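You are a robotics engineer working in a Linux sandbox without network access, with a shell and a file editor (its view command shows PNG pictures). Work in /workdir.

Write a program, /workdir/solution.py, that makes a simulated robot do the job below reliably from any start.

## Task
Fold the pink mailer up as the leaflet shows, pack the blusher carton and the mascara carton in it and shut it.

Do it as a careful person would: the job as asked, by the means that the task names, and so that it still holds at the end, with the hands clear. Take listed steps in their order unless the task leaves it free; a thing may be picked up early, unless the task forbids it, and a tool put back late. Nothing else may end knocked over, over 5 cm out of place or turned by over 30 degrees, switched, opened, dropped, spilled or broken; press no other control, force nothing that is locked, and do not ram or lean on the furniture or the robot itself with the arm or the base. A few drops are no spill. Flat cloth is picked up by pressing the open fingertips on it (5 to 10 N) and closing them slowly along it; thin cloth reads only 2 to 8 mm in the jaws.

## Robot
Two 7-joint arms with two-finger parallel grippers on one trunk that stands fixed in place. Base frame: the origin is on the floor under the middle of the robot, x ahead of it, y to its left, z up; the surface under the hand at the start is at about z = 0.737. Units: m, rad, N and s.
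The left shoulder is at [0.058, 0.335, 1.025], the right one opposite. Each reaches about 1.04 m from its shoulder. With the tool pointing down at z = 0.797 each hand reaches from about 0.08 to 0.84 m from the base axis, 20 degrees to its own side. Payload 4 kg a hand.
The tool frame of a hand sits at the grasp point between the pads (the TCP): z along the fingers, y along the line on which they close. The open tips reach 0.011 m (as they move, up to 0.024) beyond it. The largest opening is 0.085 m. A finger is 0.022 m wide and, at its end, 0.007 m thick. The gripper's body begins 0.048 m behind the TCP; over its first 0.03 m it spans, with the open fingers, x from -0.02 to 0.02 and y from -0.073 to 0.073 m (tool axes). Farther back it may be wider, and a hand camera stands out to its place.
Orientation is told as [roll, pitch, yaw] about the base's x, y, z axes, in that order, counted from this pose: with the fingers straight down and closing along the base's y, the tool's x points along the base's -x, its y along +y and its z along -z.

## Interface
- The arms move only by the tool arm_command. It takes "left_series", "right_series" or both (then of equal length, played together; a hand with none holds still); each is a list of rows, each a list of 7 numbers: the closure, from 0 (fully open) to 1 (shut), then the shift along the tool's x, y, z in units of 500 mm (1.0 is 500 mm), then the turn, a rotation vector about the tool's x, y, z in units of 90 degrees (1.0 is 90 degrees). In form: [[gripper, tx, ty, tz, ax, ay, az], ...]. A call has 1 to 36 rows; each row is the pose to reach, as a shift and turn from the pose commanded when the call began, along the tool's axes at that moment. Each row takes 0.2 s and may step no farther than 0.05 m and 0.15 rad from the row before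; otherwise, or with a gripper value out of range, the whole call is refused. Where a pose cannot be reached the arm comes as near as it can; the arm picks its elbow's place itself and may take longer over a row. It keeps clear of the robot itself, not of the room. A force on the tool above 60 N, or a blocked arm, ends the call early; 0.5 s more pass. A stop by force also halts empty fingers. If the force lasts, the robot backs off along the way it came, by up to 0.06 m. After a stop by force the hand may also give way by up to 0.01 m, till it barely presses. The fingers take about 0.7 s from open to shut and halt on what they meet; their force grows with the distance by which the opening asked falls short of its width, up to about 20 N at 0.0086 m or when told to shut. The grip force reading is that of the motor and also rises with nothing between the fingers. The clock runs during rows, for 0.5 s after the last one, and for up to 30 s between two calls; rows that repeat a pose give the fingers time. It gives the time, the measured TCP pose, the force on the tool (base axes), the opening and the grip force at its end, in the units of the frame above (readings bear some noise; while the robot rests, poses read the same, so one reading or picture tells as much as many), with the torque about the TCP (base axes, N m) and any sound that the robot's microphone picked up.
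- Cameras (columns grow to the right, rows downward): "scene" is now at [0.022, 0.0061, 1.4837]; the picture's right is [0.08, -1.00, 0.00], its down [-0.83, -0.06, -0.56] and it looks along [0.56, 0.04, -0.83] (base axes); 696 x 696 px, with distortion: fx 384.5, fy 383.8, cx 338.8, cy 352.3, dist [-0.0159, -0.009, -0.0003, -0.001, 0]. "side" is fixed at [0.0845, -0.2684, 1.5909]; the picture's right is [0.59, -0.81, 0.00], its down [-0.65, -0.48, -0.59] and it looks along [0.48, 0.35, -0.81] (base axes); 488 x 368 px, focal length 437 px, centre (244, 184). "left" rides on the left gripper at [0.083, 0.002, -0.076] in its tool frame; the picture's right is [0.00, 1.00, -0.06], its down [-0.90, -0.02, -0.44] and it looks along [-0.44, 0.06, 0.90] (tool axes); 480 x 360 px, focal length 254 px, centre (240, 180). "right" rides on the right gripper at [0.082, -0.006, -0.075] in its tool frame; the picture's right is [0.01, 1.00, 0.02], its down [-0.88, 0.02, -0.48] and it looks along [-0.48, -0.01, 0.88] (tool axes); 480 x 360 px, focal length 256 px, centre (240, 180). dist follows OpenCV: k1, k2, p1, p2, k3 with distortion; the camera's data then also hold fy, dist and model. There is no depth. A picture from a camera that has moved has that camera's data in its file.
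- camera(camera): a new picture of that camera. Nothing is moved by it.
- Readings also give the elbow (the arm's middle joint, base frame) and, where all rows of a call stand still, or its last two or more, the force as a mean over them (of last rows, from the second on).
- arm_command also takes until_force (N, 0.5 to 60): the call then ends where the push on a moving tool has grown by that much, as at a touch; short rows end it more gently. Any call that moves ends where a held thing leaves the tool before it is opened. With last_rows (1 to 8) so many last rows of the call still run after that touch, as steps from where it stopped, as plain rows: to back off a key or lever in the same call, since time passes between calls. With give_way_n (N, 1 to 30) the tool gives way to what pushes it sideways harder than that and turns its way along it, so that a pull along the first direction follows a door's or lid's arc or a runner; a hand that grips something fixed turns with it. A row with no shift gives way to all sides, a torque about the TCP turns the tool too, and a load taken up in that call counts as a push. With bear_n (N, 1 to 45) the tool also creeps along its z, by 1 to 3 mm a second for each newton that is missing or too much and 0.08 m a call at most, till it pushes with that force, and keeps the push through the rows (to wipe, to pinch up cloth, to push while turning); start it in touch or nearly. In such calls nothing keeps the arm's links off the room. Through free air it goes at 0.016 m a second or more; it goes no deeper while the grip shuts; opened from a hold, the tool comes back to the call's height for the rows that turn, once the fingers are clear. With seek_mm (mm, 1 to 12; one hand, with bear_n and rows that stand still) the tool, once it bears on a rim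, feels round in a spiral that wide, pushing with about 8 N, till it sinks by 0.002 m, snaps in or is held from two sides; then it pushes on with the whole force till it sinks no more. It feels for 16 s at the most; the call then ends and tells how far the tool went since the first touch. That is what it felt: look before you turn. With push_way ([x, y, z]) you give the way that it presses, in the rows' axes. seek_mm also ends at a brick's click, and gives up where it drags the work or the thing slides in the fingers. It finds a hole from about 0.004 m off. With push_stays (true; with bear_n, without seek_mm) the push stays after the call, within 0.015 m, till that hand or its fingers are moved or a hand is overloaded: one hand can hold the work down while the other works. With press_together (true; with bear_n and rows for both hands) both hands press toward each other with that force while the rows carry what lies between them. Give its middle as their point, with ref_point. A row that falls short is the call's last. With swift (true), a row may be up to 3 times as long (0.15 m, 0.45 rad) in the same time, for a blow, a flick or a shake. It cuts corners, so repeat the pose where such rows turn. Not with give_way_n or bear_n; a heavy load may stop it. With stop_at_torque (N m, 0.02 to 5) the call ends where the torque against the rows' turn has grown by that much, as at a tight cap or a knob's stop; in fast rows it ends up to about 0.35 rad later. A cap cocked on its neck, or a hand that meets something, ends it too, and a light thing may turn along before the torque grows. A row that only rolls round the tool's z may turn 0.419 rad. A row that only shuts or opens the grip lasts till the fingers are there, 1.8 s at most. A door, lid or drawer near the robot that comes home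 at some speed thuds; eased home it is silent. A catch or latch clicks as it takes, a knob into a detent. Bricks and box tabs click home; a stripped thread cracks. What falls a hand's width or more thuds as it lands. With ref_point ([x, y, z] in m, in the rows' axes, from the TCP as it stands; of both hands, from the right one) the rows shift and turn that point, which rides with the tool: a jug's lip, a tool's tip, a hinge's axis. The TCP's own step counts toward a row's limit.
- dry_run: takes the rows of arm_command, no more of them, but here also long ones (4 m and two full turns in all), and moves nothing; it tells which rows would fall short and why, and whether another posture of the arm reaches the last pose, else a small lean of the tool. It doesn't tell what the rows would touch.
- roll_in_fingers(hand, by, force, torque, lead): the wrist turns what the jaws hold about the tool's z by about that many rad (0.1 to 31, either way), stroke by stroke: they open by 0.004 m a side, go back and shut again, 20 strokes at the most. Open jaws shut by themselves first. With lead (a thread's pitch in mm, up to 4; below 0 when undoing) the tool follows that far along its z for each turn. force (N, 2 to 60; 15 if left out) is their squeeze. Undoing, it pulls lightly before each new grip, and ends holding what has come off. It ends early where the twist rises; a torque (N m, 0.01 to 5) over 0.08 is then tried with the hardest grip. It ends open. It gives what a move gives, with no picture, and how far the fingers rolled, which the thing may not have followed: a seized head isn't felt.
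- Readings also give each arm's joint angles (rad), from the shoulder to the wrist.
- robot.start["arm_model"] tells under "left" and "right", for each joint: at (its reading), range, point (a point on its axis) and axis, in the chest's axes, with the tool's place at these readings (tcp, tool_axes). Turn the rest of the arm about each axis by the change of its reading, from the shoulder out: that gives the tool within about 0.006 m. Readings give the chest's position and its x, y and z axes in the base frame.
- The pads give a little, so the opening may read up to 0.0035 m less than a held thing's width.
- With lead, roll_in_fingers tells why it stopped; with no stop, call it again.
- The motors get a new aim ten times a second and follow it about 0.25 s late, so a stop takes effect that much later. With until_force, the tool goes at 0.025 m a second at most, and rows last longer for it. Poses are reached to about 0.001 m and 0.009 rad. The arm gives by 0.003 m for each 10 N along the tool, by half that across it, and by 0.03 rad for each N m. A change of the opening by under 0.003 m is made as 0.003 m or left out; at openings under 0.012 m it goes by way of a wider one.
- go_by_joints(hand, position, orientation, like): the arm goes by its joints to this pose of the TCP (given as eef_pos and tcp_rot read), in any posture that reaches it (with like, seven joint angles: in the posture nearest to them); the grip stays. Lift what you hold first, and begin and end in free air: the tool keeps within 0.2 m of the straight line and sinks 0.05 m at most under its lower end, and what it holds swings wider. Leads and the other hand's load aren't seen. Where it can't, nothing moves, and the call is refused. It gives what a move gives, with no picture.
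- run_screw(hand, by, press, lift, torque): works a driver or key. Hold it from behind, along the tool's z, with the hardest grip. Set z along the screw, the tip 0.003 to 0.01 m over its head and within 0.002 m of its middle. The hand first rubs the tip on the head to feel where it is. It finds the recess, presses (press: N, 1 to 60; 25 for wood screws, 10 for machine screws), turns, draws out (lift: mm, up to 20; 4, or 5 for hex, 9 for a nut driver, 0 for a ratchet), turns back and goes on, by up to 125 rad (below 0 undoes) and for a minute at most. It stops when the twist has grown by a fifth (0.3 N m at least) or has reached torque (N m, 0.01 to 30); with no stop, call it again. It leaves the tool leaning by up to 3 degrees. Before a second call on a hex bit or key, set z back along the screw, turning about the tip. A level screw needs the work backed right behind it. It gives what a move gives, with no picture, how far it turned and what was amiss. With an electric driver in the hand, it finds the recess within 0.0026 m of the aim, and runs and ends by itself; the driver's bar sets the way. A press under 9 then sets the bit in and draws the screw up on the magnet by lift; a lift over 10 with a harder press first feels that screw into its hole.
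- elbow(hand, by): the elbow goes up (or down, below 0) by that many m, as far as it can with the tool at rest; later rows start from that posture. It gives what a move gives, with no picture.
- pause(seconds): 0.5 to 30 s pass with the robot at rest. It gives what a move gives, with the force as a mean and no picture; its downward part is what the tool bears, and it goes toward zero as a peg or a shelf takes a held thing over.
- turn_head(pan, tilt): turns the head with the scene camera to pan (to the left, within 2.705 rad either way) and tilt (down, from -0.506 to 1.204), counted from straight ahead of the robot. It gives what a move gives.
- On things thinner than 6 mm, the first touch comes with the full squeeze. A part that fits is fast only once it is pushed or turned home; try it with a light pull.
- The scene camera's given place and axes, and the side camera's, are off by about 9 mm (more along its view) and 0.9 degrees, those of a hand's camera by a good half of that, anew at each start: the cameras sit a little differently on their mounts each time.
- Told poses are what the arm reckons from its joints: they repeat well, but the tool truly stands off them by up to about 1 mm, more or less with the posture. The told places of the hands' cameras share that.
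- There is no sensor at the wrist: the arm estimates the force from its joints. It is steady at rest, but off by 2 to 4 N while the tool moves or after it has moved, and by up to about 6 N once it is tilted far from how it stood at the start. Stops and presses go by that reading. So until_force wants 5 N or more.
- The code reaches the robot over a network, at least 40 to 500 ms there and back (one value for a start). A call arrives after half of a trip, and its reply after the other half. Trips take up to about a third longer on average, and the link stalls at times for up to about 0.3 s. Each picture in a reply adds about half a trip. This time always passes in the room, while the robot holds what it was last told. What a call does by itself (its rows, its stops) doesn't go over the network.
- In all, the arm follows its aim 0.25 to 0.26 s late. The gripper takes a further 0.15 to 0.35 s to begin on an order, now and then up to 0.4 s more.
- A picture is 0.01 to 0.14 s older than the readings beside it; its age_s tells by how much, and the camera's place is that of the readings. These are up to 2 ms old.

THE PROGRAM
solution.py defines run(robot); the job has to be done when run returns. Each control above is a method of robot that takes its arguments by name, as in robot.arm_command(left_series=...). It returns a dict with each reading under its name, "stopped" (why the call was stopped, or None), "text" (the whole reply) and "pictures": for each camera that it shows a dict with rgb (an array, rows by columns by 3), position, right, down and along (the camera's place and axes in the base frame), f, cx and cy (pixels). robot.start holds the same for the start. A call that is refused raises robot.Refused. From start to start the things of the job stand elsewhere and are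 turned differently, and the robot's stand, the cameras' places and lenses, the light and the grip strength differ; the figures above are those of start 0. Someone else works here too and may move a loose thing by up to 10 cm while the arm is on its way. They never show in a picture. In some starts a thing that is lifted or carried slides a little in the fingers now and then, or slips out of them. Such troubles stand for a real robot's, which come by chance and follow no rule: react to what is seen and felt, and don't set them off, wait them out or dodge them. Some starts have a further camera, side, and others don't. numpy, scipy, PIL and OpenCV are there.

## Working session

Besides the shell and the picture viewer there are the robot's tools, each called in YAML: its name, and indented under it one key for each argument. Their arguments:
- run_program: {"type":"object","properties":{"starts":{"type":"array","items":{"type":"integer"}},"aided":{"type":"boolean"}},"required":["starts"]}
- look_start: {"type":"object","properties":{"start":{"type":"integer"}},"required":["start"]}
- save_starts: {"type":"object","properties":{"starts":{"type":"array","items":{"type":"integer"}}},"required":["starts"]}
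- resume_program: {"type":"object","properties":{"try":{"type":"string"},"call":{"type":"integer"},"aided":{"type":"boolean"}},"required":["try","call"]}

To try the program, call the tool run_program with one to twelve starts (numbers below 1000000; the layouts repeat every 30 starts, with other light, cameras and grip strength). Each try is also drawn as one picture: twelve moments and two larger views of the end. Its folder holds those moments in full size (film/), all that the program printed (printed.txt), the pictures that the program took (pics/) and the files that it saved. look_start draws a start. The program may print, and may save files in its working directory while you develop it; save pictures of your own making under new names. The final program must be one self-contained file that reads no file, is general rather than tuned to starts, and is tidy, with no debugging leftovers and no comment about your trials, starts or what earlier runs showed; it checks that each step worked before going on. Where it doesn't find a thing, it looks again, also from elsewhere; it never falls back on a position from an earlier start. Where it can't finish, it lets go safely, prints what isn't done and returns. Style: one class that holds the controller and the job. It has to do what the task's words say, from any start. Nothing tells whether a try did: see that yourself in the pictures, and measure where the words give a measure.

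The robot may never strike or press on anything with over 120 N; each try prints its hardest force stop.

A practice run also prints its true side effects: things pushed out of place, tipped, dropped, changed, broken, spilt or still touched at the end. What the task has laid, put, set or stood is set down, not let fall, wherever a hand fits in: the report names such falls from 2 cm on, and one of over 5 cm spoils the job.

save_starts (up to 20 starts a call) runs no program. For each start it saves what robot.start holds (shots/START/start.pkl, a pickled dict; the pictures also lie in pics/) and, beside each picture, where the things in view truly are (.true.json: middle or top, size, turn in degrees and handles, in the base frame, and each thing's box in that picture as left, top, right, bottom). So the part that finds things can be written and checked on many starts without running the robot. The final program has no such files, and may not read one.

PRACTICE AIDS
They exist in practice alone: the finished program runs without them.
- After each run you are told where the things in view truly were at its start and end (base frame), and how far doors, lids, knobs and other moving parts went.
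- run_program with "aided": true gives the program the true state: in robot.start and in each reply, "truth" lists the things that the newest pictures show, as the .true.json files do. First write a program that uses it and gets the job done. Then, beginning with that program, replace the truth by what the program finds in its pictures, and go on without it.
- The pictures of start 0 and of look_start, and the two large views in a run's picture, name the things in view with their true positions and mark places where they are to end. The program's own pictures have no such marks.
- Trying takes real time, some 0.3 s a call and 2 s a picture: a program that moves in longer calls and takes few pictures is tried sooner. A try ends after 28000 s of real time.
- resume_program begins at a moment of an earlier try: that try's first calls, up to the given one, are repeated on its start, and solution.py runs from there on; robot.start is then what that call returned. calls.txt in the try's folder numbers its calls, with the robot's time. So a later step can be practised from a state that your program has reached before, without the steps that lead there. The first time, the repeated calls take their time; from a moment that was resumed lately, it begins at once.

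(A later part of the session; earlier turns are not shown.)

```bash
cd /workdir && cat src/a_head.py src/b_geom.py src/c_model.py
```

```text
"""Folds the pink mailer, packs the blusher and the mascara carton in it and shuts it.

Lengths are in mm and angles in degrees. The box frame lies on the table under the middle of the
mailer's base: u towards the lid, v to the left, z up. A hand pose is (fingertip point, rotation,
jaw gap) in that frame; it is written for the left hand and mirrored for the right one.
"""
import re
from functools import partial

import cv2
import numpy as np
from scipy.ndimage import map_coordinates
from scipy.spatial.transform import Rotation

HANDS = ("left", "right")
OTHER = {"left": "right", "right": "left"}
MIRROR = {"left": np.eye(3), "right": np.diag([1.0, -1.0, 1.0])}
TOOL_DOWN = np.diag([-1.0, 1.0, -1.0])
OPEN = 85.0
FINGER = 7.3
SLOW_BELOW = 85.0
GRIP_HEIGHT = 6.0
READY = np.array([400.0, 300.0, 1090.0])
POSTURE = [-0.4, 0.6, -1.0, 1.5, 0.5, 1.3, 2.4]
CAMERAS = ("scene",) + HANDS
CARTONS = {"mascara": (120.0, 24.0, 18.0), "blusher": (71.0, 55.0, 17.0)}
PLACE = {"x": 30, "y": 30, "yaw": 10}
MOUNTS = {(camera, index): spread for camera in CAMERAS
          for index, spread in enumerate((7, 7, 10, 0.7, 0.7, 0.7) if camera == "scene" else (4, 4, 8, 0.4, 0.4, 0.4))}
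TRIES = 4


def vec(*values):
    return np.array(values, float)


def sind(angle):
    return np.sin(np.radians(angle))


def cosd(angle):
    return np.cos(np.radians(angle))


def turned(axis, angle):
    """Rotation matrix about a unit axis."""
    return cv2.Rodrigues(vec(*axis) * np.radians(angle))[0]


def yawed(angle):
    return turned((0, 0, 1), angle)


def tool(out=0.0, back=0.0, spin=0.0, yaw=0.0):
    """Fingers down, spun about themselves, with the wrist leaning outwards and towards the lid."""
    return yawed(yaw) @ turned((0, 1, 0), back) @ turned((1, 0, 0), -out) @ yawed(spin) @ TOOL_DOWN


def tip_reach(gap):
    """How far the fingertips stand beyond the TCP."""
    return np.sqrt(57.5 ** 2 - (gap / 2 - 5.5) ** 2) - 33.0


def pose(point, rotation, gap, feature=(0, 0, 0)):
    """The pose that puts a feature of the fingers (tool axes, from between the tips) on a point."""
    return vec(*point) - rotation @ vec(*feature), rotation, gap


def watch_pose():
    """Beside the mailer, with the hand's camera on it."""
    return pose((0, 190, 190), tool(35), 0)


def shifted(hand_pose, u=0.0, v=0.0, z=0.0):
    return hand_pose[0] + vec(u, v, z), hand_pose[1], hand_pose[2]


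def drawn_back(hand_pose, distance):
    return shifted(hand_pose, *(-distance * hand_pose[1][:, 2]))


def with_gap(hand_pose, gap):
    """The same TCP with another jaw gap."""
    return drawn_back(hand_pose, tip_reach(hand_pose[2]) - tip_reach(gap))[:2] + (gap,)


def tip_extent(rotation, gap, direction):
    """How far the corners of the fingertips stand out along a direction."""
    return 11 * abs(direction @ rotation[:, 0]) + (gap / 2 + FINGER) * abs(direction @ rotation[:, 1])


def lowest(hand_pose):
    return hand_pose[0][2] - tip_extent(*hand_pose[1:], vec(0, 0, 1))


def grounded(hand_pose, height):
    return shifted(hand_pose, z=height - lowest(hand_pose))


def chain(start, *links):
    """End of a run of (length, direction) links in the u-z plane; direction 0 is u, 90 is up."""
    return vec(*start) + sum(length * vec(cosd(way), 0, sind(way)) for length, way in links)


def lid_point(wall, lid, along, v, inwards=0.0):
    """A point of the lid, given the directions of the back wall and of the lid."""
    return chain((51.5, v, 1.5), (62.5, wall), (along, lid), (inwards, lid + 90))


def flap_point(lid, fold, along, v, inwards=0.0):
    return chain(lid_point(90, lid, 99.5, v), (along, lid + fold), (inwards, lid + fold + 90))


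def side_point(outer, fold, along, u):
    """A point on the outside of the left inner wall."""
    v, _, z = chain((88, 0, 1.5), (63.5, outer), (6.2, outer + max(fold / 2, fold - 13)),
                    (along, outer + fold), (-1.5, outer + fold + 90))
    return vec(u, v, z)



def blank_panels():
    """The die cut: name -> (parent panel, point on the hinge, hinge axis, outline), all lying flat."""
    def whole(*half):
        return list(half) + [(u, -v) for u, v in reversed(half)]

    panels = {
        "base": (None, (0, 0), (0, 0), whole((-51.5, 88), (51.5, 88))),
        "front": ("base", (-51.5, 0), (0, 1),
                  whole((-51.5, 84.7), (-114, 84.7), (-114, 11), (-108.5, 9.5), (-104.5, 5.5), (-103, 0.1))),
        "back": ("base", (51.5, 0), (0, -1), whole((51.5, 84.7), (114, 84.7))),
        "lid": ("back", (114, 0), (0, -1), whole((114, 77), (213.5, 77))),
        "flap": ("lid", (213.5, 0), (0, -1), whole((213.5, 72.5), (252, 72.5), (261, 70), (268, 63), (271, 54))),
    }
    ear = vec((55, 84.7), (55, 127), (59, 131), (97, 131), (110.5, 108), (112, 84.7))
    wing = [(116, 77), (118, 87), (122.5, 97), (129, 106), (139, 116), (150, 124.5), (161, 131), (190.5, 131), (209.5, 77)]
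    inner = [(-50, 157.7), (50, 157.7), (46, 220), (9, 220), (8, 222.5), (-8, 222.5), (-9, 220), (-46, 220)]
    for side, sign in zip(HANDS, (1, -1)):
        for name, parent, outline in (("front ear", "front", ear * (-1, 1)), ("back ear", "back", ear), ("wing", "lid", wing),
                                      ("outer", "base", [(-53, 88), (53, 88), (53, 151.5), (-53, 151.5)]),
                                      ("top", side + " outer", [(-50, 151.5), (50, 151.5), (50, 157.7), (-50, 157.7)]),
                                      ("inner", side + " top", inner)):
            panels[f"{side} {name}"] = parent, (0, sign * outline[0][1]), (sign, 0), vec(*outline) * (1, sign)
    return {name: (parent, vec(*hinge, 1.5), vec(*axis, 0), vec(*outline))
            for name, (parent, hinge, axis, outline) in panels.items()}


PANELS = blank_panels()
HINGES = list(PANELS)[1:]
```

```bash
cd /workdir && cat src/c_vision.py
```

```text
def box_faces(box, eye):
    """Of each panel of the mailer the face that is turned to the eye, in the base frame."""
    frames, faces = {None: (yawed(box["yaw"]), vec(box["x"], box["y"], box["z"]))}, []
    for name, (parent, hinge, axis, outline) in PANELS.items():
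        axes, origin = frames[parent]
        fold = turned(axis, box.get(name, 0.0))
        axes, origin = frames[name] = axes @ fold, origin + axes @ (hinge - fold @ hinge)
        face = origin + outline @ axes[:, :2].T
        facing = np.clip((eye - face[0]) @ axes[:, 2] / 15, -1, 1)
        faces.append(face + axes[:, 2] * 1.5 * (1 + facing))
    return faces


def carton_faces(carton, eye=None):
    corners = vec((1, 1), (-1, 1), (-1, -1), (1, -1)) * (carton["length"] / 2, carton["width"] / 2)
    foot = vec(carton["x"], carton["y"], carton["z"]) + corners @ yawed(carton["yaw"])[:, :2].T
    top = foot + (0, 0, carton["height"])
    return [top] + [vec(foot[i - 1], foot[i], top[i], top[i - 1]) for i in range(4)]


def camera_frame(view, mounts):
    """The camera's place and axes, corrected for how it sits on its mount."""
    error = vec(*[mounts[view["camera"], i] for i in range(6)])
    axes = vec(view["right"], view["down"], view["along"])
    return vec(*view["position"]) * 1000 + error[:3] @ axes, turned(error[3:], 1) @ axes


def lens(view):
    return (vec((view["f"], 0, view["cx"]), (0, view.get("fy", view["f"]), view["cy"]), (0, 0, 1)),
            vec(*view.get("dist", [0] * 5)))


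def project(view, mounts, points):
    """Pixels and depths of points of the base frame."""
    eye, axes = camera_frame(view, mounts)
    local = (points - eye) @ axes.T
    rays = local / np.maximum(local[:, 2:], 10)
    matrix, (k1, k2, p1, p2, k3) = lens(view)
    x, y = rays[:, 0], rays[:, 1]
    r2 = np.minimum(x * x + y * y, 2.0)
    radial = 1 + r2 * (k1 + r2 * (k2 + r2 * k3))
    bent = np.c_[x * radial + 2 * p1 * x * y + p2 * (r2 + 2 * x * x), y * radial + p1 * (r2 + 2 * y * y) + 2 * p2 * x * y]
    return bent * matrix.diagonal()[:2] + matrix[:2, 2], local[:, 2]


def on_plane(view, mounts, pixels, height):
    """Where the rays through pixels meet a level plane."""
    eye, axes = camera_frame(view, mounts)
    flat = cv2.undistortPoints(np.reshape(pixels, (-1, 1, 2)).astype(float), *lens(view))[:, 0]
    rays = np.c_[flat, np.ones(len(flat))] @ axes
    return eye + rays * (height - eye[2]) / np.minimum(rays[:, 2:], -0.05)


def outlines(view, shape, state):
    faces = shape(state, vec(*view["position"]) * 1000)
    return np.split(project(view, state, np.vstack(faces))[0], np.cumsum([len(face) for face in faces[:-1]]))


def filled(view, polygons, scale=1):
    mask = np.zeros(np.multiply(view["rgb"].shape[:2], scale), np.uint8)
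    for polygon in polygons:
        cv2.fillPoly(mask, [np.round(polygon * scale * 8).astype(np.int32)], 1, shift=3)
    return mask


def sampled(image, pixels, order=1):
    return map_coordinates(image, [pixels[..., 1], pixels[..., 0]], order=order)


def log_colours(view, blur=0.8):
    return np.moveaxis(np.log(cv2.GaussianBlur(np.float32(view["rgb"]), (0, 0), blur) + 6), 2, 0)


def silhouette(view, polygons):
    """Points on the rim of the polygons' union, as weights of the corners, and the normals there."""
    corners = np.vstack(polygons)
    weights, normals, first = [], [], 0
    for polygon in polygons:
        sense = np.sign(cv2.contourArea(np.float32(polygon), True))
        for i in range(len(polygon)):
            j = (i + 1) % len(polygon)
            edge = polygon[j] - polygon[i]
            count = min(60, round(np.linalg.norm(edge) / 4))
            if count:
                part = np.zeros((count, len(corners)))
                part[:, first + j] = (np.arange(count) + 0.5) / count
                part[:, first + i] = 1 - part[:, first + j]
                weights.append(part)
                normals += [sense * vec(edge[1], -edge[0]) / np.linalg.norm(edge)] * count
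        first += len(polygon)
    weights, normals = np.vstack(weights), np.array(normals)
    probes = (weights @ corners)[:, None] + normals[:, None] * vec(-4, -1.5, 1, 2.5, 4)[:, None]
    covered = sampled(filled(view, polygons, 2), probes * 2, 0)
    keep = (covered[:, 1] > 0) & ~covered[:, 2:].any(1) & sampled(view["clear"], probes, 0).all(1)
    return weights[keep], normals[keep]


def edge_offsets(view, points, normals, reach):
    """How far along each normal the view's evidence falls off, and whether it clearly does."""
    steps = np.arange(-reach - 3, reach + 3.1, 0.5)
    line = points[:, None] + normals[:, None] * steps[:, None]
    across = normals[:, None, ::-1] * (1.5, -1.5)
    profile = np.mean([sampled(view["evidence"], line + side * across) for side in (-1, 0, 1)], axis=0)
    windows = np.lib.stride_tricks.sliding_window_view(profile, 13, axis=1)
    clipped = np.clip(windows, 0, 1)
    fall = clipped[..., :6].mean(2) - clipped[..., 7:].mean(2)
    fall *= sampled(view["clear"], line[:, 12:], 0)
    best = np.arange(len(points)), (fall * (1 - 0.4 * abs(steps[6:-6]) / reach)).argmax(1)
    slope = np.maximum(-np.diff(windows[best], axis=1), 0) ** 2 + 1e-9
    return steps[6:-6][best[1]] + slope @ np.arange(-2.75, 3, 0.5) / slope.sum(1), fall[best] > 0.35


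def fit(views, shape, start, spreads, reaches=(14, 9, 6, 4, 3, 3)):
    """Moves the values named in spreads till the shape's rim lies on the edges seen in the views.

    Returns the new state and the share of the rim that found its edge.
    """
    state, keys = dict(start), list(spreads)
    stiffness = 1 / vec(*spreads.values()) ** 2
    for reach in reaches:
        matrix = np.diag(stiffness)
        pull = stiffness * [start[key] - state[key] for key in keys]
        matched = [False]
        for view in views:
            polygons = outlines(view, shape, state)
            weights, normals = silhouette(view, polygons)
            points = weights @ np.vstack(polygons)
            offsets, found = edge_offsets(view, points, normals, reach)
            slopes = np.column_stack([
                ((weights @ np.vstack(outlines(view, shape, {**state, key: state[key] + 0.05})) - points) * normals).sum(1)
                for key in keys]) / 0.05
            trust = found / (1 + (offsets / (0.5 * reach)) ** 2) ** 2 / 4
            matrix += slopes.T @ (slopes * trust[:, None])
            pull += slopes.T @ (offsets * trust)
            matched += list(found & (abs(offsets) < 2.5))
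        for key, change in zip(keys, np.linalg.solve(matrix, pull)):
            state[key] += change
    return state, np.mean(matched)


def agreement(views, shape, state):
    """How much evidence the shape covers, less what it covers in vain, in square centimetres."""
    total = 0.0
    for view in views:
        covered = (filled(view, outlines(view, shape, state)) & view["clear"]) > 0
        pixel = np.linalg.norm(vec(*view["position"]) * 1000 - (state["x"], state["y"], state["z"])) / view["f"]
        total += (2 * np.clip(view["evidence"][covered], 0, 1) - 1).sum() * pixel ** 2 / 100
    return total / len(views)


def pinkness(view):
    red, green, blue = log_colours(view)
    return red + blue - 2 * green


def mark_pink(view, state):
    """Scales the view's pinkness so that the mailer reads 1 and the table round it 0."""
    pink, mask = pinkness(view), filled(view, outlines(view, box_faces, state))
    inside = pink[(mask & view["clear"]) > 0]
    around = pink[(cv2.dilate(mask, np.ones((61, 61), np.uint8)) & ~mask & view["clear"]) > 0]
    low = np.median(around) if around.size else 0.0
    high = np.median(inside) if inside.size else 0.0
    view["evidence"] = (pink - low) / max(high - low, 0.15)


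def locate_box(view, state):
    """Searches the whole picture for the mailer as it is folded now, at any turn."""
    pink = pinkness(view)[::2, ::2]
    pink = np.clip(pink, np.median(pink), np.percentile(pink, 99.8))
    for _ in range(2):
        found = []
        for yaw in range(-66, 67, 6):
            mask = filled(view, outlines(view, box_faces, {**state, "yaw": yaw}))[::2, ::2]
            left, top, width, height = cv2.boundingRect(cv2.dilate(mask, np.ones((11, 11), np.uint8)))
            match = cv2.matchTemplate(pink, np.float32(mask[top:top + height, left:left + width]), cv2.TM_CCOEFF_NORMED)
            _, score, _, corner = cv2.minMaxLoc(match)
            found.append((score, yaw, 2 * (corner[0] - left), 2 * (corner[1] - top)))
        _, yaw, *shift = max(found)
        pixel = project(view, state, vec((state["x"], state["y"], state["z"])))[0] + shift
        x, y, _ = on_plane(view, state, pixel, state["z"])[0]
        state = {**state, "x": np.clip(x, 200, 750), "y": np.clip(y, -400, 400), "yaw": yaw}
    return state


def clear_of_hands(view, mounts, hands):
    """Mask of the pixels that the hands and forearms, given as (TCP, rotation, gap, elbow), leave free."""
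    clear = np.ones(view["rgb"].shape[:2], np.uint8)
    for hand, (tcp, rotation, gap, elbow) in hands.items():
        balls = [(0, side * (gap / 2 + y), tip_reach(gap) - z, radius) for side in (1, -1)
                 for y, z, radius in ((3, 6, 14), (4, 20, 14), (8, 34, 17), (16, 52, 23), (25, 75, 26))]
        if hand != view["camera"]:
            balls += [(83, 0, -76, 28), (55, 0, -150, 48), (0, 45, -70, 25), (0, -45, -70, 25)]
            balls += [(0, 0, -z, 54) for z in range(100, 340, 30)]
            balls += [(*point, 58) for point in np.linspace((0, 0, -310), rotation.T @ (elbow - tcp), 10)]
        balls = np.array(balls)
        pixels, depths = project(view, mounts, tcp + balls[:, :3] @ rotation.T)
        for pixel, depth, radius in zip(pixels, depths, balls[:, 3]):
            if depth > 1.5 * radius:
                cv2.circle(clear, tuple(map(int, pixel)), int(view["f"] * radius / depth) + 2, 0, -1)
    return clear


def calibrate(views, state):
    """Fits the flat mailer's place together with how the cameras sit on their mounts."""
    for reaches in ((24, 18, 14, 9), (9, 6, 4, 3, 3)):
        for view in views:
            mark_pink(view, state)
        state, share = fit(views, box_faces, state, {**PLACE, "z": 10, **MOUNTS}, reaches)
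    return state, share


def track_box(views, state, folds):
    """Fits the mailer's place and folds after an attempt at the given ones, which may have gone wrong."""
    def likeliest(options):
        return max(options, key=lambda option: agreement(views, box_faces, option)
                   - sum(abs(option[hinge] - angle) for hinge, angle in folds.items()) / 90)

    def settled(guess, spreads, reaches):
        guess, share = fit(views, box_faces, guess, spreads, reaches)
        return {**guess, **{hinge: min(guess[hinge], 91) for hinge in ("front", "back", "lid")}}, share

    stages = [{hinge: state[hinge] + (angle - state[hinge]) * part for hinge, angle in folds.items()}
              for part in np.linspace(1, 0, 11 if folds else 1)]
    for view in views:
        mark_pink(view, {**state, **folds})
    for reaches in ((20, 14, 9, 6), (9, 6)):
        state, _ = settled(likeliest([{**state, **stage} for stage in stages]), PLACE, reaches)
    for _ in range(2):
        for hinge in folds:
            angles = range(-72, 91, 6) if hinge == "lid" else range(-48, 91, 6) if "ear" in hinge else range(0, 91, 6)
            state = likeliest([state] + [{**state, hinge: angle} for angle in angles])
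        loose = ["lid", "flap", "left wing", "right wing"]
        if max(state["left outer"], state["right outer"]) < 75:
            loose += ["back"] + [hinge for hinge in HINGES if "ear" in hinge]
        state, share = settled(state, {**PLACE, **dict.fromkeys(loose, 4)}, (9, 6, 4, 3))
    return state, share


def clear_of_box(view, state, inside):
    """Mask of the pixels that show the inside of the open mailer, or of those that show the table round it."""
    polygons = dict(zip(PANELS, outlines(view, box_faces, state)))
    if not inside:
        return 1 - filled(view, polygons.values())
    rim = vec((49, 82, 64), (-49, 82, 64), (-49, -82, 64), (49, -82, 64)) @ yawed(state["yaw"]).T
    opening = filled(view, [project(view, state, rim + (state["x"], state["y"], state["z"]))[0]])
    return opening & ~filled(view, [polygons[name] for name in ("flap", "left wing", "right wing")])


def carton_tint(view, name, inside):
    """What sets a carton off: purple for the blusher; for the mascara black, or lack of pink in the shady box."""
    red, green, blue = log_colours(view)
    if name == "blusher":
        return 2 * blue - green - red
    return 4 * green - 2.8 * red - 1.5 * blue if inside else 0.7 * blue - 1.7 * red


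def locate_carton(view, tint, state, name):
    """The place where a patch of the carton's size stands out most from all four sides, and by how much."""
    length, width, height = CARTONS[name]
    xs, ys = np.meshgrid(np.arange(-150, 1250, 4.0), np.arange(-700, 700, 4.0))
    pixels, _ = project(view, state, np.c_[xs.ravel(), ys.ravel(), np.full(xs.size, state["z"] + 14)])
    pixels = pixels.reshape(*xs.shape, 2)
    seen = (sampled(view["clear"], pixels, 0) > 0) & (xs > state["x"] - 130) & (xs < 950)
    table = sampled(tint, pixels)
    table = np.float32(np.clip(table - np.median(table[seen]), -0.3, 1.5) * seen if seen.any() else seen)
    rows, columns = int(width / 4) | 1, int(length / 4) | 1
    found = []
    for yaw in range(0, 180, 5):
        turn = cv2.getRotationMatrix2D((175, 175), yaw, 1)
        level = cv2.warpAffine(table, turn, table.shape)
        flanks = [np.roll(cv2.blur(level, size), side * shift, axis) for side in (1, -1)
                  for size, shift, axis in (((columns, 3), rows // 2 + 4, 0), ((3, rows), columns // 2 + 4, 1))]
        _, score, _, peak = cv2.minMaxLoc(cv2.blur(level, (columns, rows)) - np.maximum(np.max(flanks, 0), 0))
        found.append((score, yaw, *cv2.invertAffineTransform(turn) @ (*peak, 1)))
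    score, yaw, column, row = max(found)
    return {"x": xs[0, 0] + 4 * column, "y": ys[0, 0] + 4 * row, "z": state["z"], "yaw": yaw,
            "length": length, "width": width, "height": height}, score


def measure_carton(view, state, name, inside=False):
    """Finds the carton in a view and fits its place and size; None where it is not clearly seen."""
    tint = carton_tint(view, name, inside)
    carton, score = locate_carton(view, tint, state, name)
    state = {**state, **carton}
    mask = filled(view, outlines(view, carton_faces, state))
    size = np.sqrt(mask.sum())
    around = cv2.dilate(mask, np.ones((int(size / 2) | 1,) * 2, np.uint8)) & ~mask & view["clear"]
    if score < 0.35 or not around.any():
        return None
    low, high = np.median(tint[around > 0]), np.median(tint[mask > 0])
    view = {**view, "evidence": (tint - low) / max(high - low, 0.3)}
    spreads = {"x": 20, "y": 20, "yaw": 20, "length": 5, "width": 4, "height": 2}
    state, share = fit([view], carton_faces, state, spreads, np.maximum(3, np.round(size / vec(7, 10, 15, 25, 25))))
    return {key: state[key] for key in carton} if share > 0.6 else None
```

```bash
cd /workdir && cat src/d_ctrl.py src/e_look.py
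```

```text
class MailerPacker:
    """The controller and the job. A step that goes wrong raises RuntimeError."""

    def __init__(self, robot):
        self.robot = robot
        self.readings = robot.start
        self.aim = {hand: self.measured(hand) for hand in HANDS}
        self.clicks = 0
        self.box = {"x": 420.0, "y": 0.0, "z": 740.0, "yaw": 0.0, **dict.fromkeys(HINGES, 0.0)}
        self.locked = []
        self.cartons = {}
        self.mounts = dict.fromkeys(MOUNTS, 0.0)
        self.workplace = None
        self.tries = 0

    # ---------------------------------------------------------------- moving

    def call(self, control, **arguments):
        reply = getattr(self.robot, control)(**arguments)
        if "left_eef_pos" in reply:
            self.readings = reply
        self.clicks += len(re.findall(r"heard:.*click", reply["text"]))
        return reply

    def measured(self, hand):
        """TCP, rotation and jaw gap in the base frame."""
        rotation = Rotation.from_euler("xyz", self.readings[hand + "_tcp_rot"]).as_matrix() @ TOOL_DOWN
        gap = np.clip(self.readings[hand + "_gripper_width"] * 1000, 0, OPEN)
        return vec(*self.readings[hand + "_eef_pos"]) * 1000, rotation, gap

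    def box_frame(self, hand):
        return vec(self.box["x"], self.box["y"], self.box["z"]), yawed(self.box["yaw"]) @ MIRROR[hand]

    def to_base(self, hand, hand_pose):
        origin, axes = self.box_frame(hand)
        tcp, rotation, gap = drawn_back(hand_pose, tip_reach(hand_pose[2]))
        return origin + axes @ tcp, axes @ rotation @ MIRROR[hand], gap

    def to_box(self, hand, tcp_pose):
        origin, axes = self.box_frame(hand)
        tip, rotation, gap = drawn_back(tcp_pose, -tip_reach(tcp_pose[2]))
        return axes.T @ (tip - origin), axes.T @ rotation @ MIRROR[hand], gap

    def aimed(self, hand):
        return self.to_box(hand, self.aim[hand])

    def reached(self, hand):
        return self.to_box(hand, self.measured(hand))

    def load(self, hand):
        """How hard the hand bears down, in N."""
        return self.readings[hand + "_force"][2]

    def rows_along(self, paths, step, turn):
        """Cuts the hands' paths into short steps that stay in time and sink slowly near the work."""
        last = {hand: self.aimed(hand) for hand in paths}
        rows = {hand: [] for hand in paths}
        for index in range(max(map(len, paths.values()))):
            goal = {hand: path[min(index, len(path) - 1)] for hand, path in paths.items()}
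            twist = {hand: Rotation.from_matrix(last[hand][1].T @ goal[hand][1]).as_rotvec() for hand in paths}
            count = 1
            for hand in paths:
                count = max(count, np.linalg.norm(goal[hand][0] - last[hand][0]) / step,
                            np.degrees(np.linalg.norm(twist[hand])) / turn, abs(goal[hand][2] - last[hand][2]) / 20)
            stride, part = 1 / np.ceil(count - 1e-6), 0.0
            while part < 1 - 1e-6:
                advance = min(stride, 1 - part)
                for hand in paths:
                    drop = lowest(last[hand]) - lowest(goal[hand])
                    if drop > 10:
                        advance = min(advance, max(10, lowest(last[hand]) - part * drop - SLOW_BELOW) / drop)
                part += advance
                for hand in paths:
                    (tip, rotation, gap), end = last[hand], goal[hand]
                    rows[hand].append(self.to_base(hand, (tip + (end[0] - tip) * part,
                                                          rotation @ cv2.Rodrigues(twist[hand] * part)[0],
                                                          gap + (end[2] - gap) * part)))
            last = goal
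        return rows

    def series(self, hand, rows):
        start, axes, _ = self.aim[hand]
        return [np.r_[np.clip(1 - gap / OPEN, 0, 1), axes.T @ (tcp - start) / 500,
                      Rotation.from_matrix(axes.T @ rotation).as_rotvec() / (np.pi / 2)].tolist()
                for tcp, rotation, gap in rows]

    def follow(self, paths, step=38, turn=8, carrying=False, **options):
        """Plays the hands' paths together. Returns False where a touch or a lost load ended them."""
        rows = self.rows_along(paths, step, turn)
        while any(rows.values()):
            batch = {hand: rest[:36] for hand, rest in rows.items()}
            reply = self.call("arm_command", **options,
                              **{hand + "_series": self.series(hand, part) for hand, part in batch.items()})
            stop = reply["stopped"]
            short = [hand for hand in batch if hand + " hand out of reach" in reply["text"]]
            ended = re.search(r"row (\d+)", reply["text"]) if stop or short else None
            done = int(ended.group(1)) if ended else 36
            self.aim.update({hand: part[:done][-1] for hand, part in batch.items()})
            rows = {hand: rest[done:] for hand, rest in rows.items()}
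            if stop:
                rows = {hand: [self.aim[hand]] + rows.get(hand, []) for hand in HANDS}
                self.adopt_measured(HANDS)
                # A panel that swings off the pads also counts as a lost load and slackens both hands.
                lost = "left the tool" in stop
                if lost and carrying or "as was asked" in stop:
                    return False
                if not lost:
                    raise RuntimeError(stop)
            elif short:
                missed = max(np.linalg.norm(self.reached(hand)[0] - self.aimed(hand)[0]) for hand in short)
                self.adopt_measured(short)
                if missed > 15:
                    raise RuntimeError("a hand could not reach its pose")
            if (stop or short) and any(rows.values()):
                rows = self.rows_along({hand: [self.to_box(hand, row) for row in rest]
                                        for hand, rest in rows.items()}, 40, 8.5)
        return True

    def adopt_measured(self, hands=HANDS):
        for hand in hands:
            self.aim[hand] = self.measured(hand)[:2] + (self.aim[hand][2],)

    def move(self, hand, *path, **options):
        return self.follow({hand: path}, **options)

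    def move_both(self, *path, **options):
        return self.follow(dict.fromkeys(HANDS, path), **options)

    def set_gap(self, hand, gap):
        """Works the jaws with the TCP at rest and returns the gap that they reach."""
        self.move(hand, *[with_gap(self.aimed(hand), gap)] * 4)
        return self.measured(hand)[2]

    def wait(self, seconds):
        self.call("pause", seconds=seconds)

    def withdraw(self, hands=HANDS):
        """Draws the hands out of the work along their fingers and takes them to where they watch it."""
        paths = {}
        for hand in hands:
            if self.measured(hand)[2] > self.aim[hand][2] + 2.2:
                self.set_gap(hand, min(OPEN, self.measured(hand)[2] + 25))
            now = shifted(self.aimed(hand), z=max(0, self.load(hand) - 4) / 2)
            paths[hand] = [now, drawn_back(now, max(0, 90 - lowest(now)) / abs(now[1][2, 2])), watch_pose()]
        self.follow(paths)

    def lift_hands(self):
        """Takes both hands up to where they hide nothing on the table."""
        self.follow({hand: [self.to_box(hand, (MIRROR[hand] @ READY, TOOL_DOWN, OPEN))] for hand in HANDS})

    def ready_arms(self):
        """Lifts the hands clear of everything and brings both arms into their working posture."""
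        self.follow({hand: [shifted(self.aimed(hand), z=max(0, READY[2] - self.aim[hand][0][2]))] for hand in HANDS})
        for hand in HANDS:
            self.call("go_by_joints", hand=hand, position=(MIRROR[hand] @ READY / 1000).tolist(),
                      orientation=[0.0, 0.0, 0.0], like=POSTURE)
            self.adopt_measured()

    # ---------------------------------------------------------------- looking

    def state(self):
        return {**self.mounts, **self.box}

    def believe(self, state):
        self.mounts = {key: state[key] for key in self.mounts}
        self.box = {key: state[key] for key in self.box}

    def view(self, camera):
        view = dict(self.call("camera", camera=camera)["pictures"][camera], camera=camera)
        hands = {hand: (*self.measured(hand), vec(*self.readings[hand + "_elbow"]) * 1000) for hand in HANDS}
        view["clear"] = clear_of_hands(view, self.mounts, hands)
        return view

    def survey(self):
        """Finds the flat mailer, calibrates the cameras on it and feels the table's height."""
        self.ready_arms()
        if self.tries:
            self.call("turn_head", pan=(0.0, 0.3, -0.3)[(self.tries - 1) % 3], tilt=1.0)
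        views = [self.view(camera) for camera in CAMERAS]
        state, share = calibrate(views, locate_box(views[0], self.state()))
        if share < 0.6:
            raise RuntimeError("the mailer is not in sight")
        self.believe({**self.state(), "x": state["x"], "y": state["y"], "yaw": 0.0})
        for station in (pose((0, 130, 200), tool(), 0), pose((40, 200, 170), tool(30, 0, 90), 0), watch_pose()):
            self.move_both(station)
            views += [self.view(hand) for hand in HANDS]
        state, share = calibrate(views, state)
        if share < 0.8:
            raise RuntimeError("the views of the mailer do not agree")
        self.believe(state)
        for name in CARTONS:
            self.cartons[name] = measure_carton(views[0], state, name)
        self.press_blank()
        state["z"] += np.mean([self.reached(hand)[0][2] for hand in HANDS]) - 2.6
        self.believe(fit(views, box_faces, state, {**PLACE, **MOUNTS}, (4, 3, 3))[0])
        self.confirm_box()
        self.choose_workplace()
        self.drag(HANDS)

    def look(self, folds=None):
        """Updates the mailer's place and folds; where it is not found, looks for it anew and from higher up."""
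        folds = folds or {}
        for _ in range(2):
            views = [self.view(camera) for camera in CAMERAS]
            state, share = track_box(views, self.state(), folds)
            for guess in (folds, {}):
                if share < 0.75:
                    found = locate_box(views[0], {**self.state(), **guess})
                    anew = track_box(views, {**self.state(), **{key: found[key] for key in PLACE}}, folds)
                    state, share = max((state, share), anew, key=lambda result: result[1])
            if share > 0.6:
                return self.believe(state)
            self.lift_hands()
        raise RuntimeError("the mailer is not recognised")

    def confirm_box(self):
        """Checks just before a touch that the mailer still lies where it was seen."""
        view, state = self.view("scene"), self.state()
        mark_pink(view, state)
        found, share = fit([view], box_faces, state, {"x": 6, "y": 6, "yaw": 3}, (9, 6, 4, 3))
        moved = np.linalg.norm([found[key] - state[key] for key in PLACE])
        if (share < 0.5 or moved > 7) and self.tries < TRIES - 2:
            raise RuntimeError("the mailer is no longer where it was seen")

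    def see_carton(self, name, cameras, inside=False):
        floor = {**self.state(), "z": self.box["z"] + 3 * inside}
        for camera in cameras:
            view = self.view(camera)
            view["clear"] &= clear_of_box(view, self.state(), inside)
            self.cartons[name] = measure_carton(view, floor, name, inside)
            if self.cartons[name]:
                return True
        return False

    def look_into_box(self, hand, name):
        above = pose((0, 0, 140), tool(), 60)
        if self.aimed(hand)[0][1] > 80:
            self.move(hand, shifted(above, -35, 170, 45), shifted(above, -35, 0, 35))
        self.move(hand, above)
        return self.see_carton(name, (hand, "scene"), inside=True)

    def find_carton(self, name):
        """Looks for a carton, after a setback also in the mailer, and returns the hand that is nearer to it."""
        if self.tries and self.look_into_box(self.near_hand(), name):
            return self.near_hand()
        self.lift_hands()
        if not self.see_carton(name, CAMERAS if self.tries < 2 else CAMERAS[::-1]):
            raise RuntimeError(f"the {name} is not in sight")
        return "left" if self.cartons[name]["y"] > self.box["y"] else "right"

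    def carton_corners(self, name):
        origin, axes = self.box_frame("left")
        return ((carton_faces(self.cartons[name])[0] - origin) @ axes)[:, :2]

    def is_inside(self, name):
        return (abs(self.carton_corners(name).mean(0)) < (52, 88)).all()

    def lies_behind(self, name, u):
        """Whether a carton lies in the mailer behind a line and out of the way of the lid's wings."""
        if self.cartons[name] is None:
            return False
        corners = self.carton_corners(name)
        return self.is_inside(name) and corners[:, 0].min() > u and abs(corners[:, 1]).max() < 69

    def near_hand(self):
        return "left" if self.box["y"] > 0 else "right"
```

```bash
cd /workdir && cat src/f_job.py
```

```text
    # ---------------------------------------------------------------- holding the box

    def press(self, hands, spot, force):
        """Presses down on a spot from just above it; a stretched arm gives more and has to go deeper."""
        self.follow(dict.fromkeys(hands, [shifted(spot, z=-force / 2.5)]), step=5)
        if min(map(self.load, hands)) < force / 4:
            raise RuntimeError("a hand found nothing to press on")
        missing = {hand: force - self.load(hand) for hand in hands if self.load(hand) < force - 3}
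        if missing:
            self.follow({hand: [shifted(self.aimed(hand), z=-missing[hand] / 1.7)] for hand in missing}, step=5)

    def bear_down(self, hand, hold, force, above):
        self.move(hand, above)
        self.confirm_box()
        self.move(hand, shifted(hold, z=14))
        self.press([hand], hold, force)

    def hold_base(self, hand):
        hold = pose((10, 92, 3.5), tool(0, -3), OPEN)
        self.bear_down(hand, hold, 20, shifted(hold, z=100))

    def hold_side_wall(self, hand, u=0, back=-3):
        hold = pose((u, 85, 42), tool(0, back), 36)
        self.move(hand, shifted(hold, v=20, z=70), shifted(hold, z=45))
        self.confirm_box()
        self.move(hand, hold)
        if not 6 < self.set_gap(hand, 0) < 13:
            raise RuntimeError("the holding hand missed the side wall")
        self.move(hand, shifted(self.aimed(hand), z=-4))

    def hold_wall_top(self, hand):
        hold = pose((-30, 85.5, 63), tool(30), 30, (0, -15, 0))
        self.bear_down(hand, hold, 30, shifted(hold, v=25, z=66))

    def press_blank(self):
        spot = pose((-5, 139, 3), tool(spin=abs(self.box["yaw"])), 0)
        self.move_both(shifted(spot, v=25, z=100), shifted(spot, z=30))
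        self.confirm_box()
        self.move_both(shifted(spot, z=12))
        self.press(HANDS, spot, 22)

    # ---------------------------------------------------------------- placing the box

    def choose_workplace(self):
        """Near where the blank lies, but within the reach of both arms and away from the cartons."""
        x, y, _ = vec(self.box["x"], self.box["y"], 0) + yawed(self.box["yaw"]) @ (50, 0, 0)
        y = np.clip(y, -35, 35)
        for carton in filter(None, self.cartons.values()):
            y = min(y, carton["y"] - 215) if carton["y"] > self.box["y"] else max(y, carton["y"] + 215)
        self.workplace = vec(min(x - 50, 510), y)

    def drag(self, hands):
        """Slides the mailer with the hands that hold it to the workplace and turns it straight."""
        holds = {hand: self.aimed(hand) for hand in hands}
        stations = []
        for place in np.linspace([self.box[key] for key in PLACE], (*self.workplace, 0), 7):
            self.box.update(zip(PLACE, place))
            stations.append({hand: self.to_base(hand, holds[hand]) for hand in hands})
        self.follow({hand: [self.to_box(hand, station[hand]) for station in stations] for hand in hands}, step=10)
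        lags = {hand: holds[hand][0] - self.reached(hand)[0] for hand in hands}
        self.follow({hand: [shifted(holds[hand], *lags[hand][:2] * 1.5)] * 3 + [holds[hand]] for hand in hands})

    def straighten(self):
        """Brings the mailer back to the workplace if it has strayed from it."""
        for _ in range(3):
            if self.workplace is None or \
                    abs(self.box["yaw"]) < 4.5 and np.linalg.norm(self.workplace - (self.box["x"], self.box["y"])) < 20:
                return
            hands = self.locked[:1]
            if hands and self.box["lid"] < 10:
                self.hold_side_wall(hands[0], -20, -8)
            elif max(self.box[hand + " outer"] for hand in HANDS) < 20:
                self.press_blank()
            else:
                return
            self.drag(hands or HANDS)
            self.withdraw()
            self.look()

    # ---------------------------------------------------------------- folding

    def catch_edge(self, hand, edge, outwards, corner, rolled, roll):
        """Presses an inner pad on a flat panel's edge and rolls it, so that it takes the edge up."""
        def at(offset, angle, height):
            return grounded(pose(vec(*edge) + offset * outwards, rolled(angle), OPEN, corner), height)

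        self.move(hand, at(7, 0, 14))
        self.move(hand, at(7, 0, -0.5), at(-8, 0, -0.5), step=5)
        if (self.reached(hand)[0] - at(0, 0, 0)[0]) @ outwards > 3.5:
            # The pad has met the table's own edge.
            self.move(hand, at(12, 0, -0.5), at(12, 0, 2), at(-8, 0, 2), step=5)
        self.move(hand, *[at(-8, angle, 0) for angle in (8, 16, 24, roll)], turn=8.4)

    def fold_back_wall(self, hand):
        pad = -OPEN / 2
        hold = pose((-34, 50, 5.5), tool(0, -14), OPEN)
        self.follow({hand: [pose((170, 86, 90), tool(0, 3, 90, 14), OPEN)], OTHER[hand]: [shifted(hold, z=90)]})
        self.bear_down(OTHER[hand], hold, 22, shifted(hold, z=80))
        self.catch_edge(hand, (207, 84, 0), vec(cosd(19.6), sind(19.6), 0), (11, pad, 0),
                        lambda roll: tool(roll, 3 + roll / 10, 90, 14), 30)
        lift = [pose(lid_point(wall, lid, 87.5, 100, -1.5) - vec(press, 0, 9),
                     tool(30, 6, 90, 3 + np.degrees(np.arctan(0.355 * cosd(lid)))), OPEN, (-11, pad, 0))
                for wall, lid, press in ((6, 10, 6), (12, 20, 6), (19, 30, 5), (33, 45, 4), (48, 60, 3),
                                         (63, 75, 2), (75, 87, 0), (84, 96, 0))]
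        grip = tool(30, 0, 90)
        self.move(hand, *lift, *[pose(lid_point(86, 93, 56, 102, -2), grip, gap, (0, -gap / 2, 0))
                                 for gap in (85, 85, 75, 65, 55, 45, 35, 25, 15, 15)], step=11)

        def by_lid(wall, lid=90, gap=0):
            return pose(lid_point(wall, lid, 56, 102), grip, gap)

        self.move(hand, *[by_lid(88)] * 3)
        if self.measured(hand)[2] < 1.2:
            raise RuntimeError("the lid did not come up between the fingers")
        self.move(hand, *map(by_lid, (110, 125, 135, 145, 152, 158)), step=7)
        self.wait(20)
        self.move(hand, *map(by_lid, (145, 135, 120, 105)), step=9)
        self.move(hand, *[by_lid(100, 80, 80)] * 2, shifted(by_lid(100, 80, 80), 10, 40, 70), step=15)

    def fold_front_wall(self, hand):
        pad = OPEN / 2
        hold = pose((27, 32, 5.5), tool(30, -4), 0)
        self.follow({hand: [pose((-70, 100, 180), tool(0, -3, 90, 5), OPEN), pose((-80, 30, 80), tool(0, -3, 90, 5), OPEN)],
                     OTHER[hand]: [shifted(hold, -15, 70, 150), shifted(hold, 0, 30, 80)]})
        self.bear_down(OTHER[hand], hold, 26, shifted(hold, 0, 15, 60))
        self.catch_edge(hand, (-114, 16, 0), vec(-1, 0, 0), (11, pad, 0),
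                        lambda roll: tool(roll, -3 - roll / 10, 90, 5), 28)
        lean = tool(28, -6, 90, -4)

        def outside(angle, along):
            return chain((-51.5, 35, 1.5), (along, 180 - angle), (1.5, 270 - angle))

        def push(angle):
            return pose(outside(angle, 50), lean, 20, (-11, 10, 0))

        self.move(hand, *[pose(outside(angle, 62.5) + vec(press, 0, -9), lean, OPEN, (-11, pad, 0))
                          for angle, press in ((12, 8), (25, 8), (40, 8), (55, 7), (70, 6))], step=8)
        self.set_gap(hand, 20)
        self.move(hand, *map(push, (115, 130, 140, 150, 159)), step=8)
        self.wait(20)
        self.move(hand, *map(push, (148, 135, 120, 105, 90)), shifted(push(80), -5, 0, 30),
                  shifted(push(80), -10, 20, 60), step=14)

    def sweep(self, hand, hinge, inwards, lean, height, lever, peak, seconds):
        """Sweeps a panel that stands out to the side round its hinge, far enough for it to stay square."""
        def touch(angle):
            along = vec(0, cosd(angle), 0) + inwards * sind(angle)
            normal = vec(0, sind(angle), 0) - inwards * cosd(angle)
            tip = hinge + along * (lever + 4 * max(0, 1 - angle / 90)) + normal * (1.5 + tip_extent(lean, 0, normal))
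            return pose((tip[0], tip[1], height or tip[2]), lean, 0)

        self.move(hand, *map(touch, np.linspace(0, peak, 11)), step=13)
        self.wait(seconds)
        self.move(hand, *map(touch, (140, 120, 100, 80, 60)), step=20)

    def fold_ear(self, hand, end):
        """End is 1 for the back wall's ear and -1 for the front wall's."""
        lean = tool(45, -4 if end > 0 else 8)
        self.move(hand, pose((end * 70, 165, 85), lean, 0), pose((end * 95, 155, 38), lean, 0),
                  pose((end * 95, 122, 19), lean, 0), step=30)
        self.sweep(hand, vec(end * 52, 84.7, 17), vec(-end, 0, 0), lean, 17, 33, 155, 3)
        self.move(hand, shifted(self.aimed(hand), v=30, z=70))

    def square_wall(self, hand, end):
        """Takes a folded ear and pulls its wall upright by it."""
        def by_ear(wall, gap):
            ear = chain((51.5, 85.5, 1.5), (30, wall), (30, wall + 90)) * (end, 1, 1)
            return with_gap(pose(ear, tool(0, -6 - end * (wall - 80)), 44), gap)

        self.move(hand, shifted(by_ear(80, 44), z=50), by_ear(80, 44))
        if self.set_gap(hand, 0) < 1.2:
            raise RuntimeError("an ear is not folded in")
        self.move(hand, by_ear(93, 0), turn=4)
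        self.box["back" if end > 0 else "front"] = 89
        self.set_gap(hand, 44)
        self.move(hand, shifted(self.aimed(hand), z=55))

    def raise_side_wall(self, hand):
        pad = OPEN / 2
        self.move(hand, pose((-18, 186, 90), tool(3, 0, 0, 5), OPEN))
        self.catch_edge(hand, (-33, 220, 0), vec(0, 1, 0), (11, pad, 0),
                        lambda roll: tool(3 + roll / 10, roll, 0, 5), 28)

        def push(outer, fold, out, gap=28, back=0):
            return pose(side_point(outer, fold, 51, -25), tool(out, back), gap, (0, gap / 2, 0))

        lift = [pose(side_point(outer, fold, 62.3, -14) - vec(0, press, 9), tool(6, back, 0, -back / 7), OPEN, (-11, pad, 0))
                for outer, fold, press, back in ((2, 8, 8, 28), (5, 15, 7, 28), (8, 28, 6, 28), (10, 42, 5, 28),
                                                 (12, 55, 3, 22), (13, 68, 1, 14))]
        self.move(hand, *lift, push(20, 76, 8, OPEN, 7), push(35, 78, 12, OPEN), push(50, 78, 15, OPEN), step=10)
        self.set_gap(hand, 28)
        self.move(hand, push(80, 82, 20), push(90, 85, 24), push(92, 98, 24), push(92, 112, 24), step=8)
        self.wait(4)
        self.move(hand, push(85, 90, 24), push(70, 75, 24), push(55, 60, 24),
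                  shifted(push(48, 55, 24), v=10, z=30), step=20)

    def roll_inner_wall(self, hand):
        """Rolls the inner wall down over the ears, squeezes it home and presses its tab into the base."""
        def pushing(v, z, out):
            return pose((0, v, z), tool(out), 42, (0, 21, 0))

        def astride(out, depth, gap):
            return pose((0, 91, 65), tool(out), gap, (0, gap / 2, -depth))

        def squeezing(out, width, gap=0):
            return pose((0, 90 - width / 2, 50), tool(out), gap, (0, 0, -37))

        self.move(hand, pushing(185, 90, 45), pushing(175, 36, 45), step=25)
        self.move(hand, pushing(135, 37, 45), pushing(110, 46, 45), pushing(96, 50, 40), pushing(89, 51, 30), step=9)
        self.move(hand, *[astride(out, 15, 40) for out in (22, 15, 7, 0)],
                  *[astride(0, depth, gap) for depth, gap in ((18, 36), (22, 32), (28, 29)) for _ in range(2)],
                  astride(0, 50, 29), step=6, turn=4)
        for _ in range(3):
            # Rocking the jaws outwards as they close lifts the tab over the base, on which it would jam.
            self.move(hand, *[squeezing(0, 30, 34)] * 3, squeezing(-9, 33, 34), *[squeezing(-9, 27)] * 4,
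                      squeezing(0, 10), squeezing(4, 5), *[squeezing(0, 10)] * 2, turn=2.5)
            if self.measured(hand)[2] < 12.5:
                break
        self.set_gap(hand, 30)
        top = pose((0, 83, 66.5), tool(), 0)
        self.move(hand, pose((0, 85, 85), tool(), 30), *[shifted(top, z=18)] * 2, shifted(top, z=10))
        self.press([hand], top, 22)
        self.move(hand, shifted(top, z=30))

    def raise_lid(self, hand):
        """Pushes the lid up from behind so that it rests nearly upright, where the hands reach it."""
        def behind(lid):
            return pose(lid_point(90, lid, 157, 30, -1.5), tool(12, -10, 90), 62, (0, -31, -20))

        start = behind(self.box["back"] + self.box["lid"] - 7)
        self.hold_side_wall(OTHER[hand], -20, -8)
        self.move(hand, shifted(start, 0, 110, 70), shifted(start, z=65), start)
        self.move(hand, *map(behind, (70, 82, 93)), step=12)
        self.wait(2)
        self.move(hand, behind(80), behind(68), shifted(behind(68), z=55), shifted(behind(68), 0, 110, 60), step=20)

    def pinch_lid(self, hand, along):
        lid = self.box["back"] + self.box["lid"]
        grip = pose(lid_point(self.box["back"], lid, along, 48), tool(25, 90 - lid, 90), 50)
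        clear = drawn_back(grip, 175 - along)
        self.move(hand, shifted(clear, v=60), clear)
        self.confirm_box()
        self.move(hand, grip, step=15)
        if not 1.2 < self.set_gap(hand, 0) < 6:
            raise RuntimeError("the fingers missed the lid")
        return clear

    def fold_wing(self, hand):
        clear = self.pinch_lid(OTHER[hand], 87)
        lid = self.box["back"] + self.box["lid"]
        hinge, inwards = lid_point(self.box["back"], lid, 58, 77), vec(-sind(lid), 0, cosd(lid))
        behind = pose(hinge + vec(0, 38, 0) - 36 * inwards, tool(45), 0)
        self.move(hand, shifted(behind, v=60, z=20), behind)
        self.sweep(hand, hinge, inwards, tool(45), None, 36, 162, 4)
        self.move(hand, shifted(self.aimed(hand), v=60, z=10))
        self.set_gap(OTHER[hand], 50)
        self.move(OTHER[hand], clear, shifted(clear, v=70, z=10))

    def fold_flap(self, hand):
        rest = self.box["back"] + self.box["lid"]

        def by_flap(lid, fold, gap=0):
            return pose(flap_point(lid, fold, 22, 48), tool(25, 90 - lid - fold, 90), gap)

        self.hold_side_wall(OTHER[hand], -20, -8)
        self.pinch_lid(hand, 124)
        self.move(hand, *[by_flap(rest + (26 - rest) * part, 88 * part) for part in np.linspace(0.1, 1, 10)])
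        self.wait(4)
        self.move(hand, *[by_flap(26 + 30 * part, 88 - 42 * part) for part in np.linspace(0.25, 1, 4)])
        self.set_gap(hand, 60)
        self.move(hand, drawn_back(self.aimed(hand), 60))

    def tuck_lid(self, hand):
        """Swings the lid over by its flap, steers the flap in behind the front wall and presses the lid down."""
        gap, v = 62, -8

        def on_flap(lid, fold, forwards=0, clear=0):
            outer = FINGER if lid + fold < 180 else 0
            return pose(flap_point(lid, fold, 36 + outer, v, -1.5 - clear), tool(8, -forwards, 90), gap,
                        (0, gap / 2 + outer, 0))

        def on_lid(u, z):
            return pose((u, v, z), tool(8, 0, 90), gap, (0, -gap / 2, 0))

        now = self.box["back"] + self.box["lid"]
        stages = [stage for stage in ((75, 60, 5), (95, 68), (115, 80), (130, 98), (140, 112, 2), (147, 119, 7),
                                      (152, 119, 12), (156, 117, 15)) if stage[0] > now - 3]
        if len(stages) > 2:
            start = on_flap(now, self.box["flap"], 10 if now < 75 else 0, 18)
            self.hold_wall_top(OTHER[hand])
            self.move(hand, shifted(start, -15, 110, 70), shifted(start, z=55), start)
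            self.move(hand, *[on_flap(*stage) for stage in stages], step=11)
            self.move(hand, on_lid(0, 80), on_lid(-25, 88), step=7)
            self.withdraw([OTHER[hand]])
        else:
            self.move(hand, on_lid(-25, 160), on_lid(-25, 110))
        self.move(hand, on_lid(-30, 72), on_lid(-31, 58), step=4)
        self.wait(5)
        self.move(hand, on_lid(-32, 80), step=8)
```

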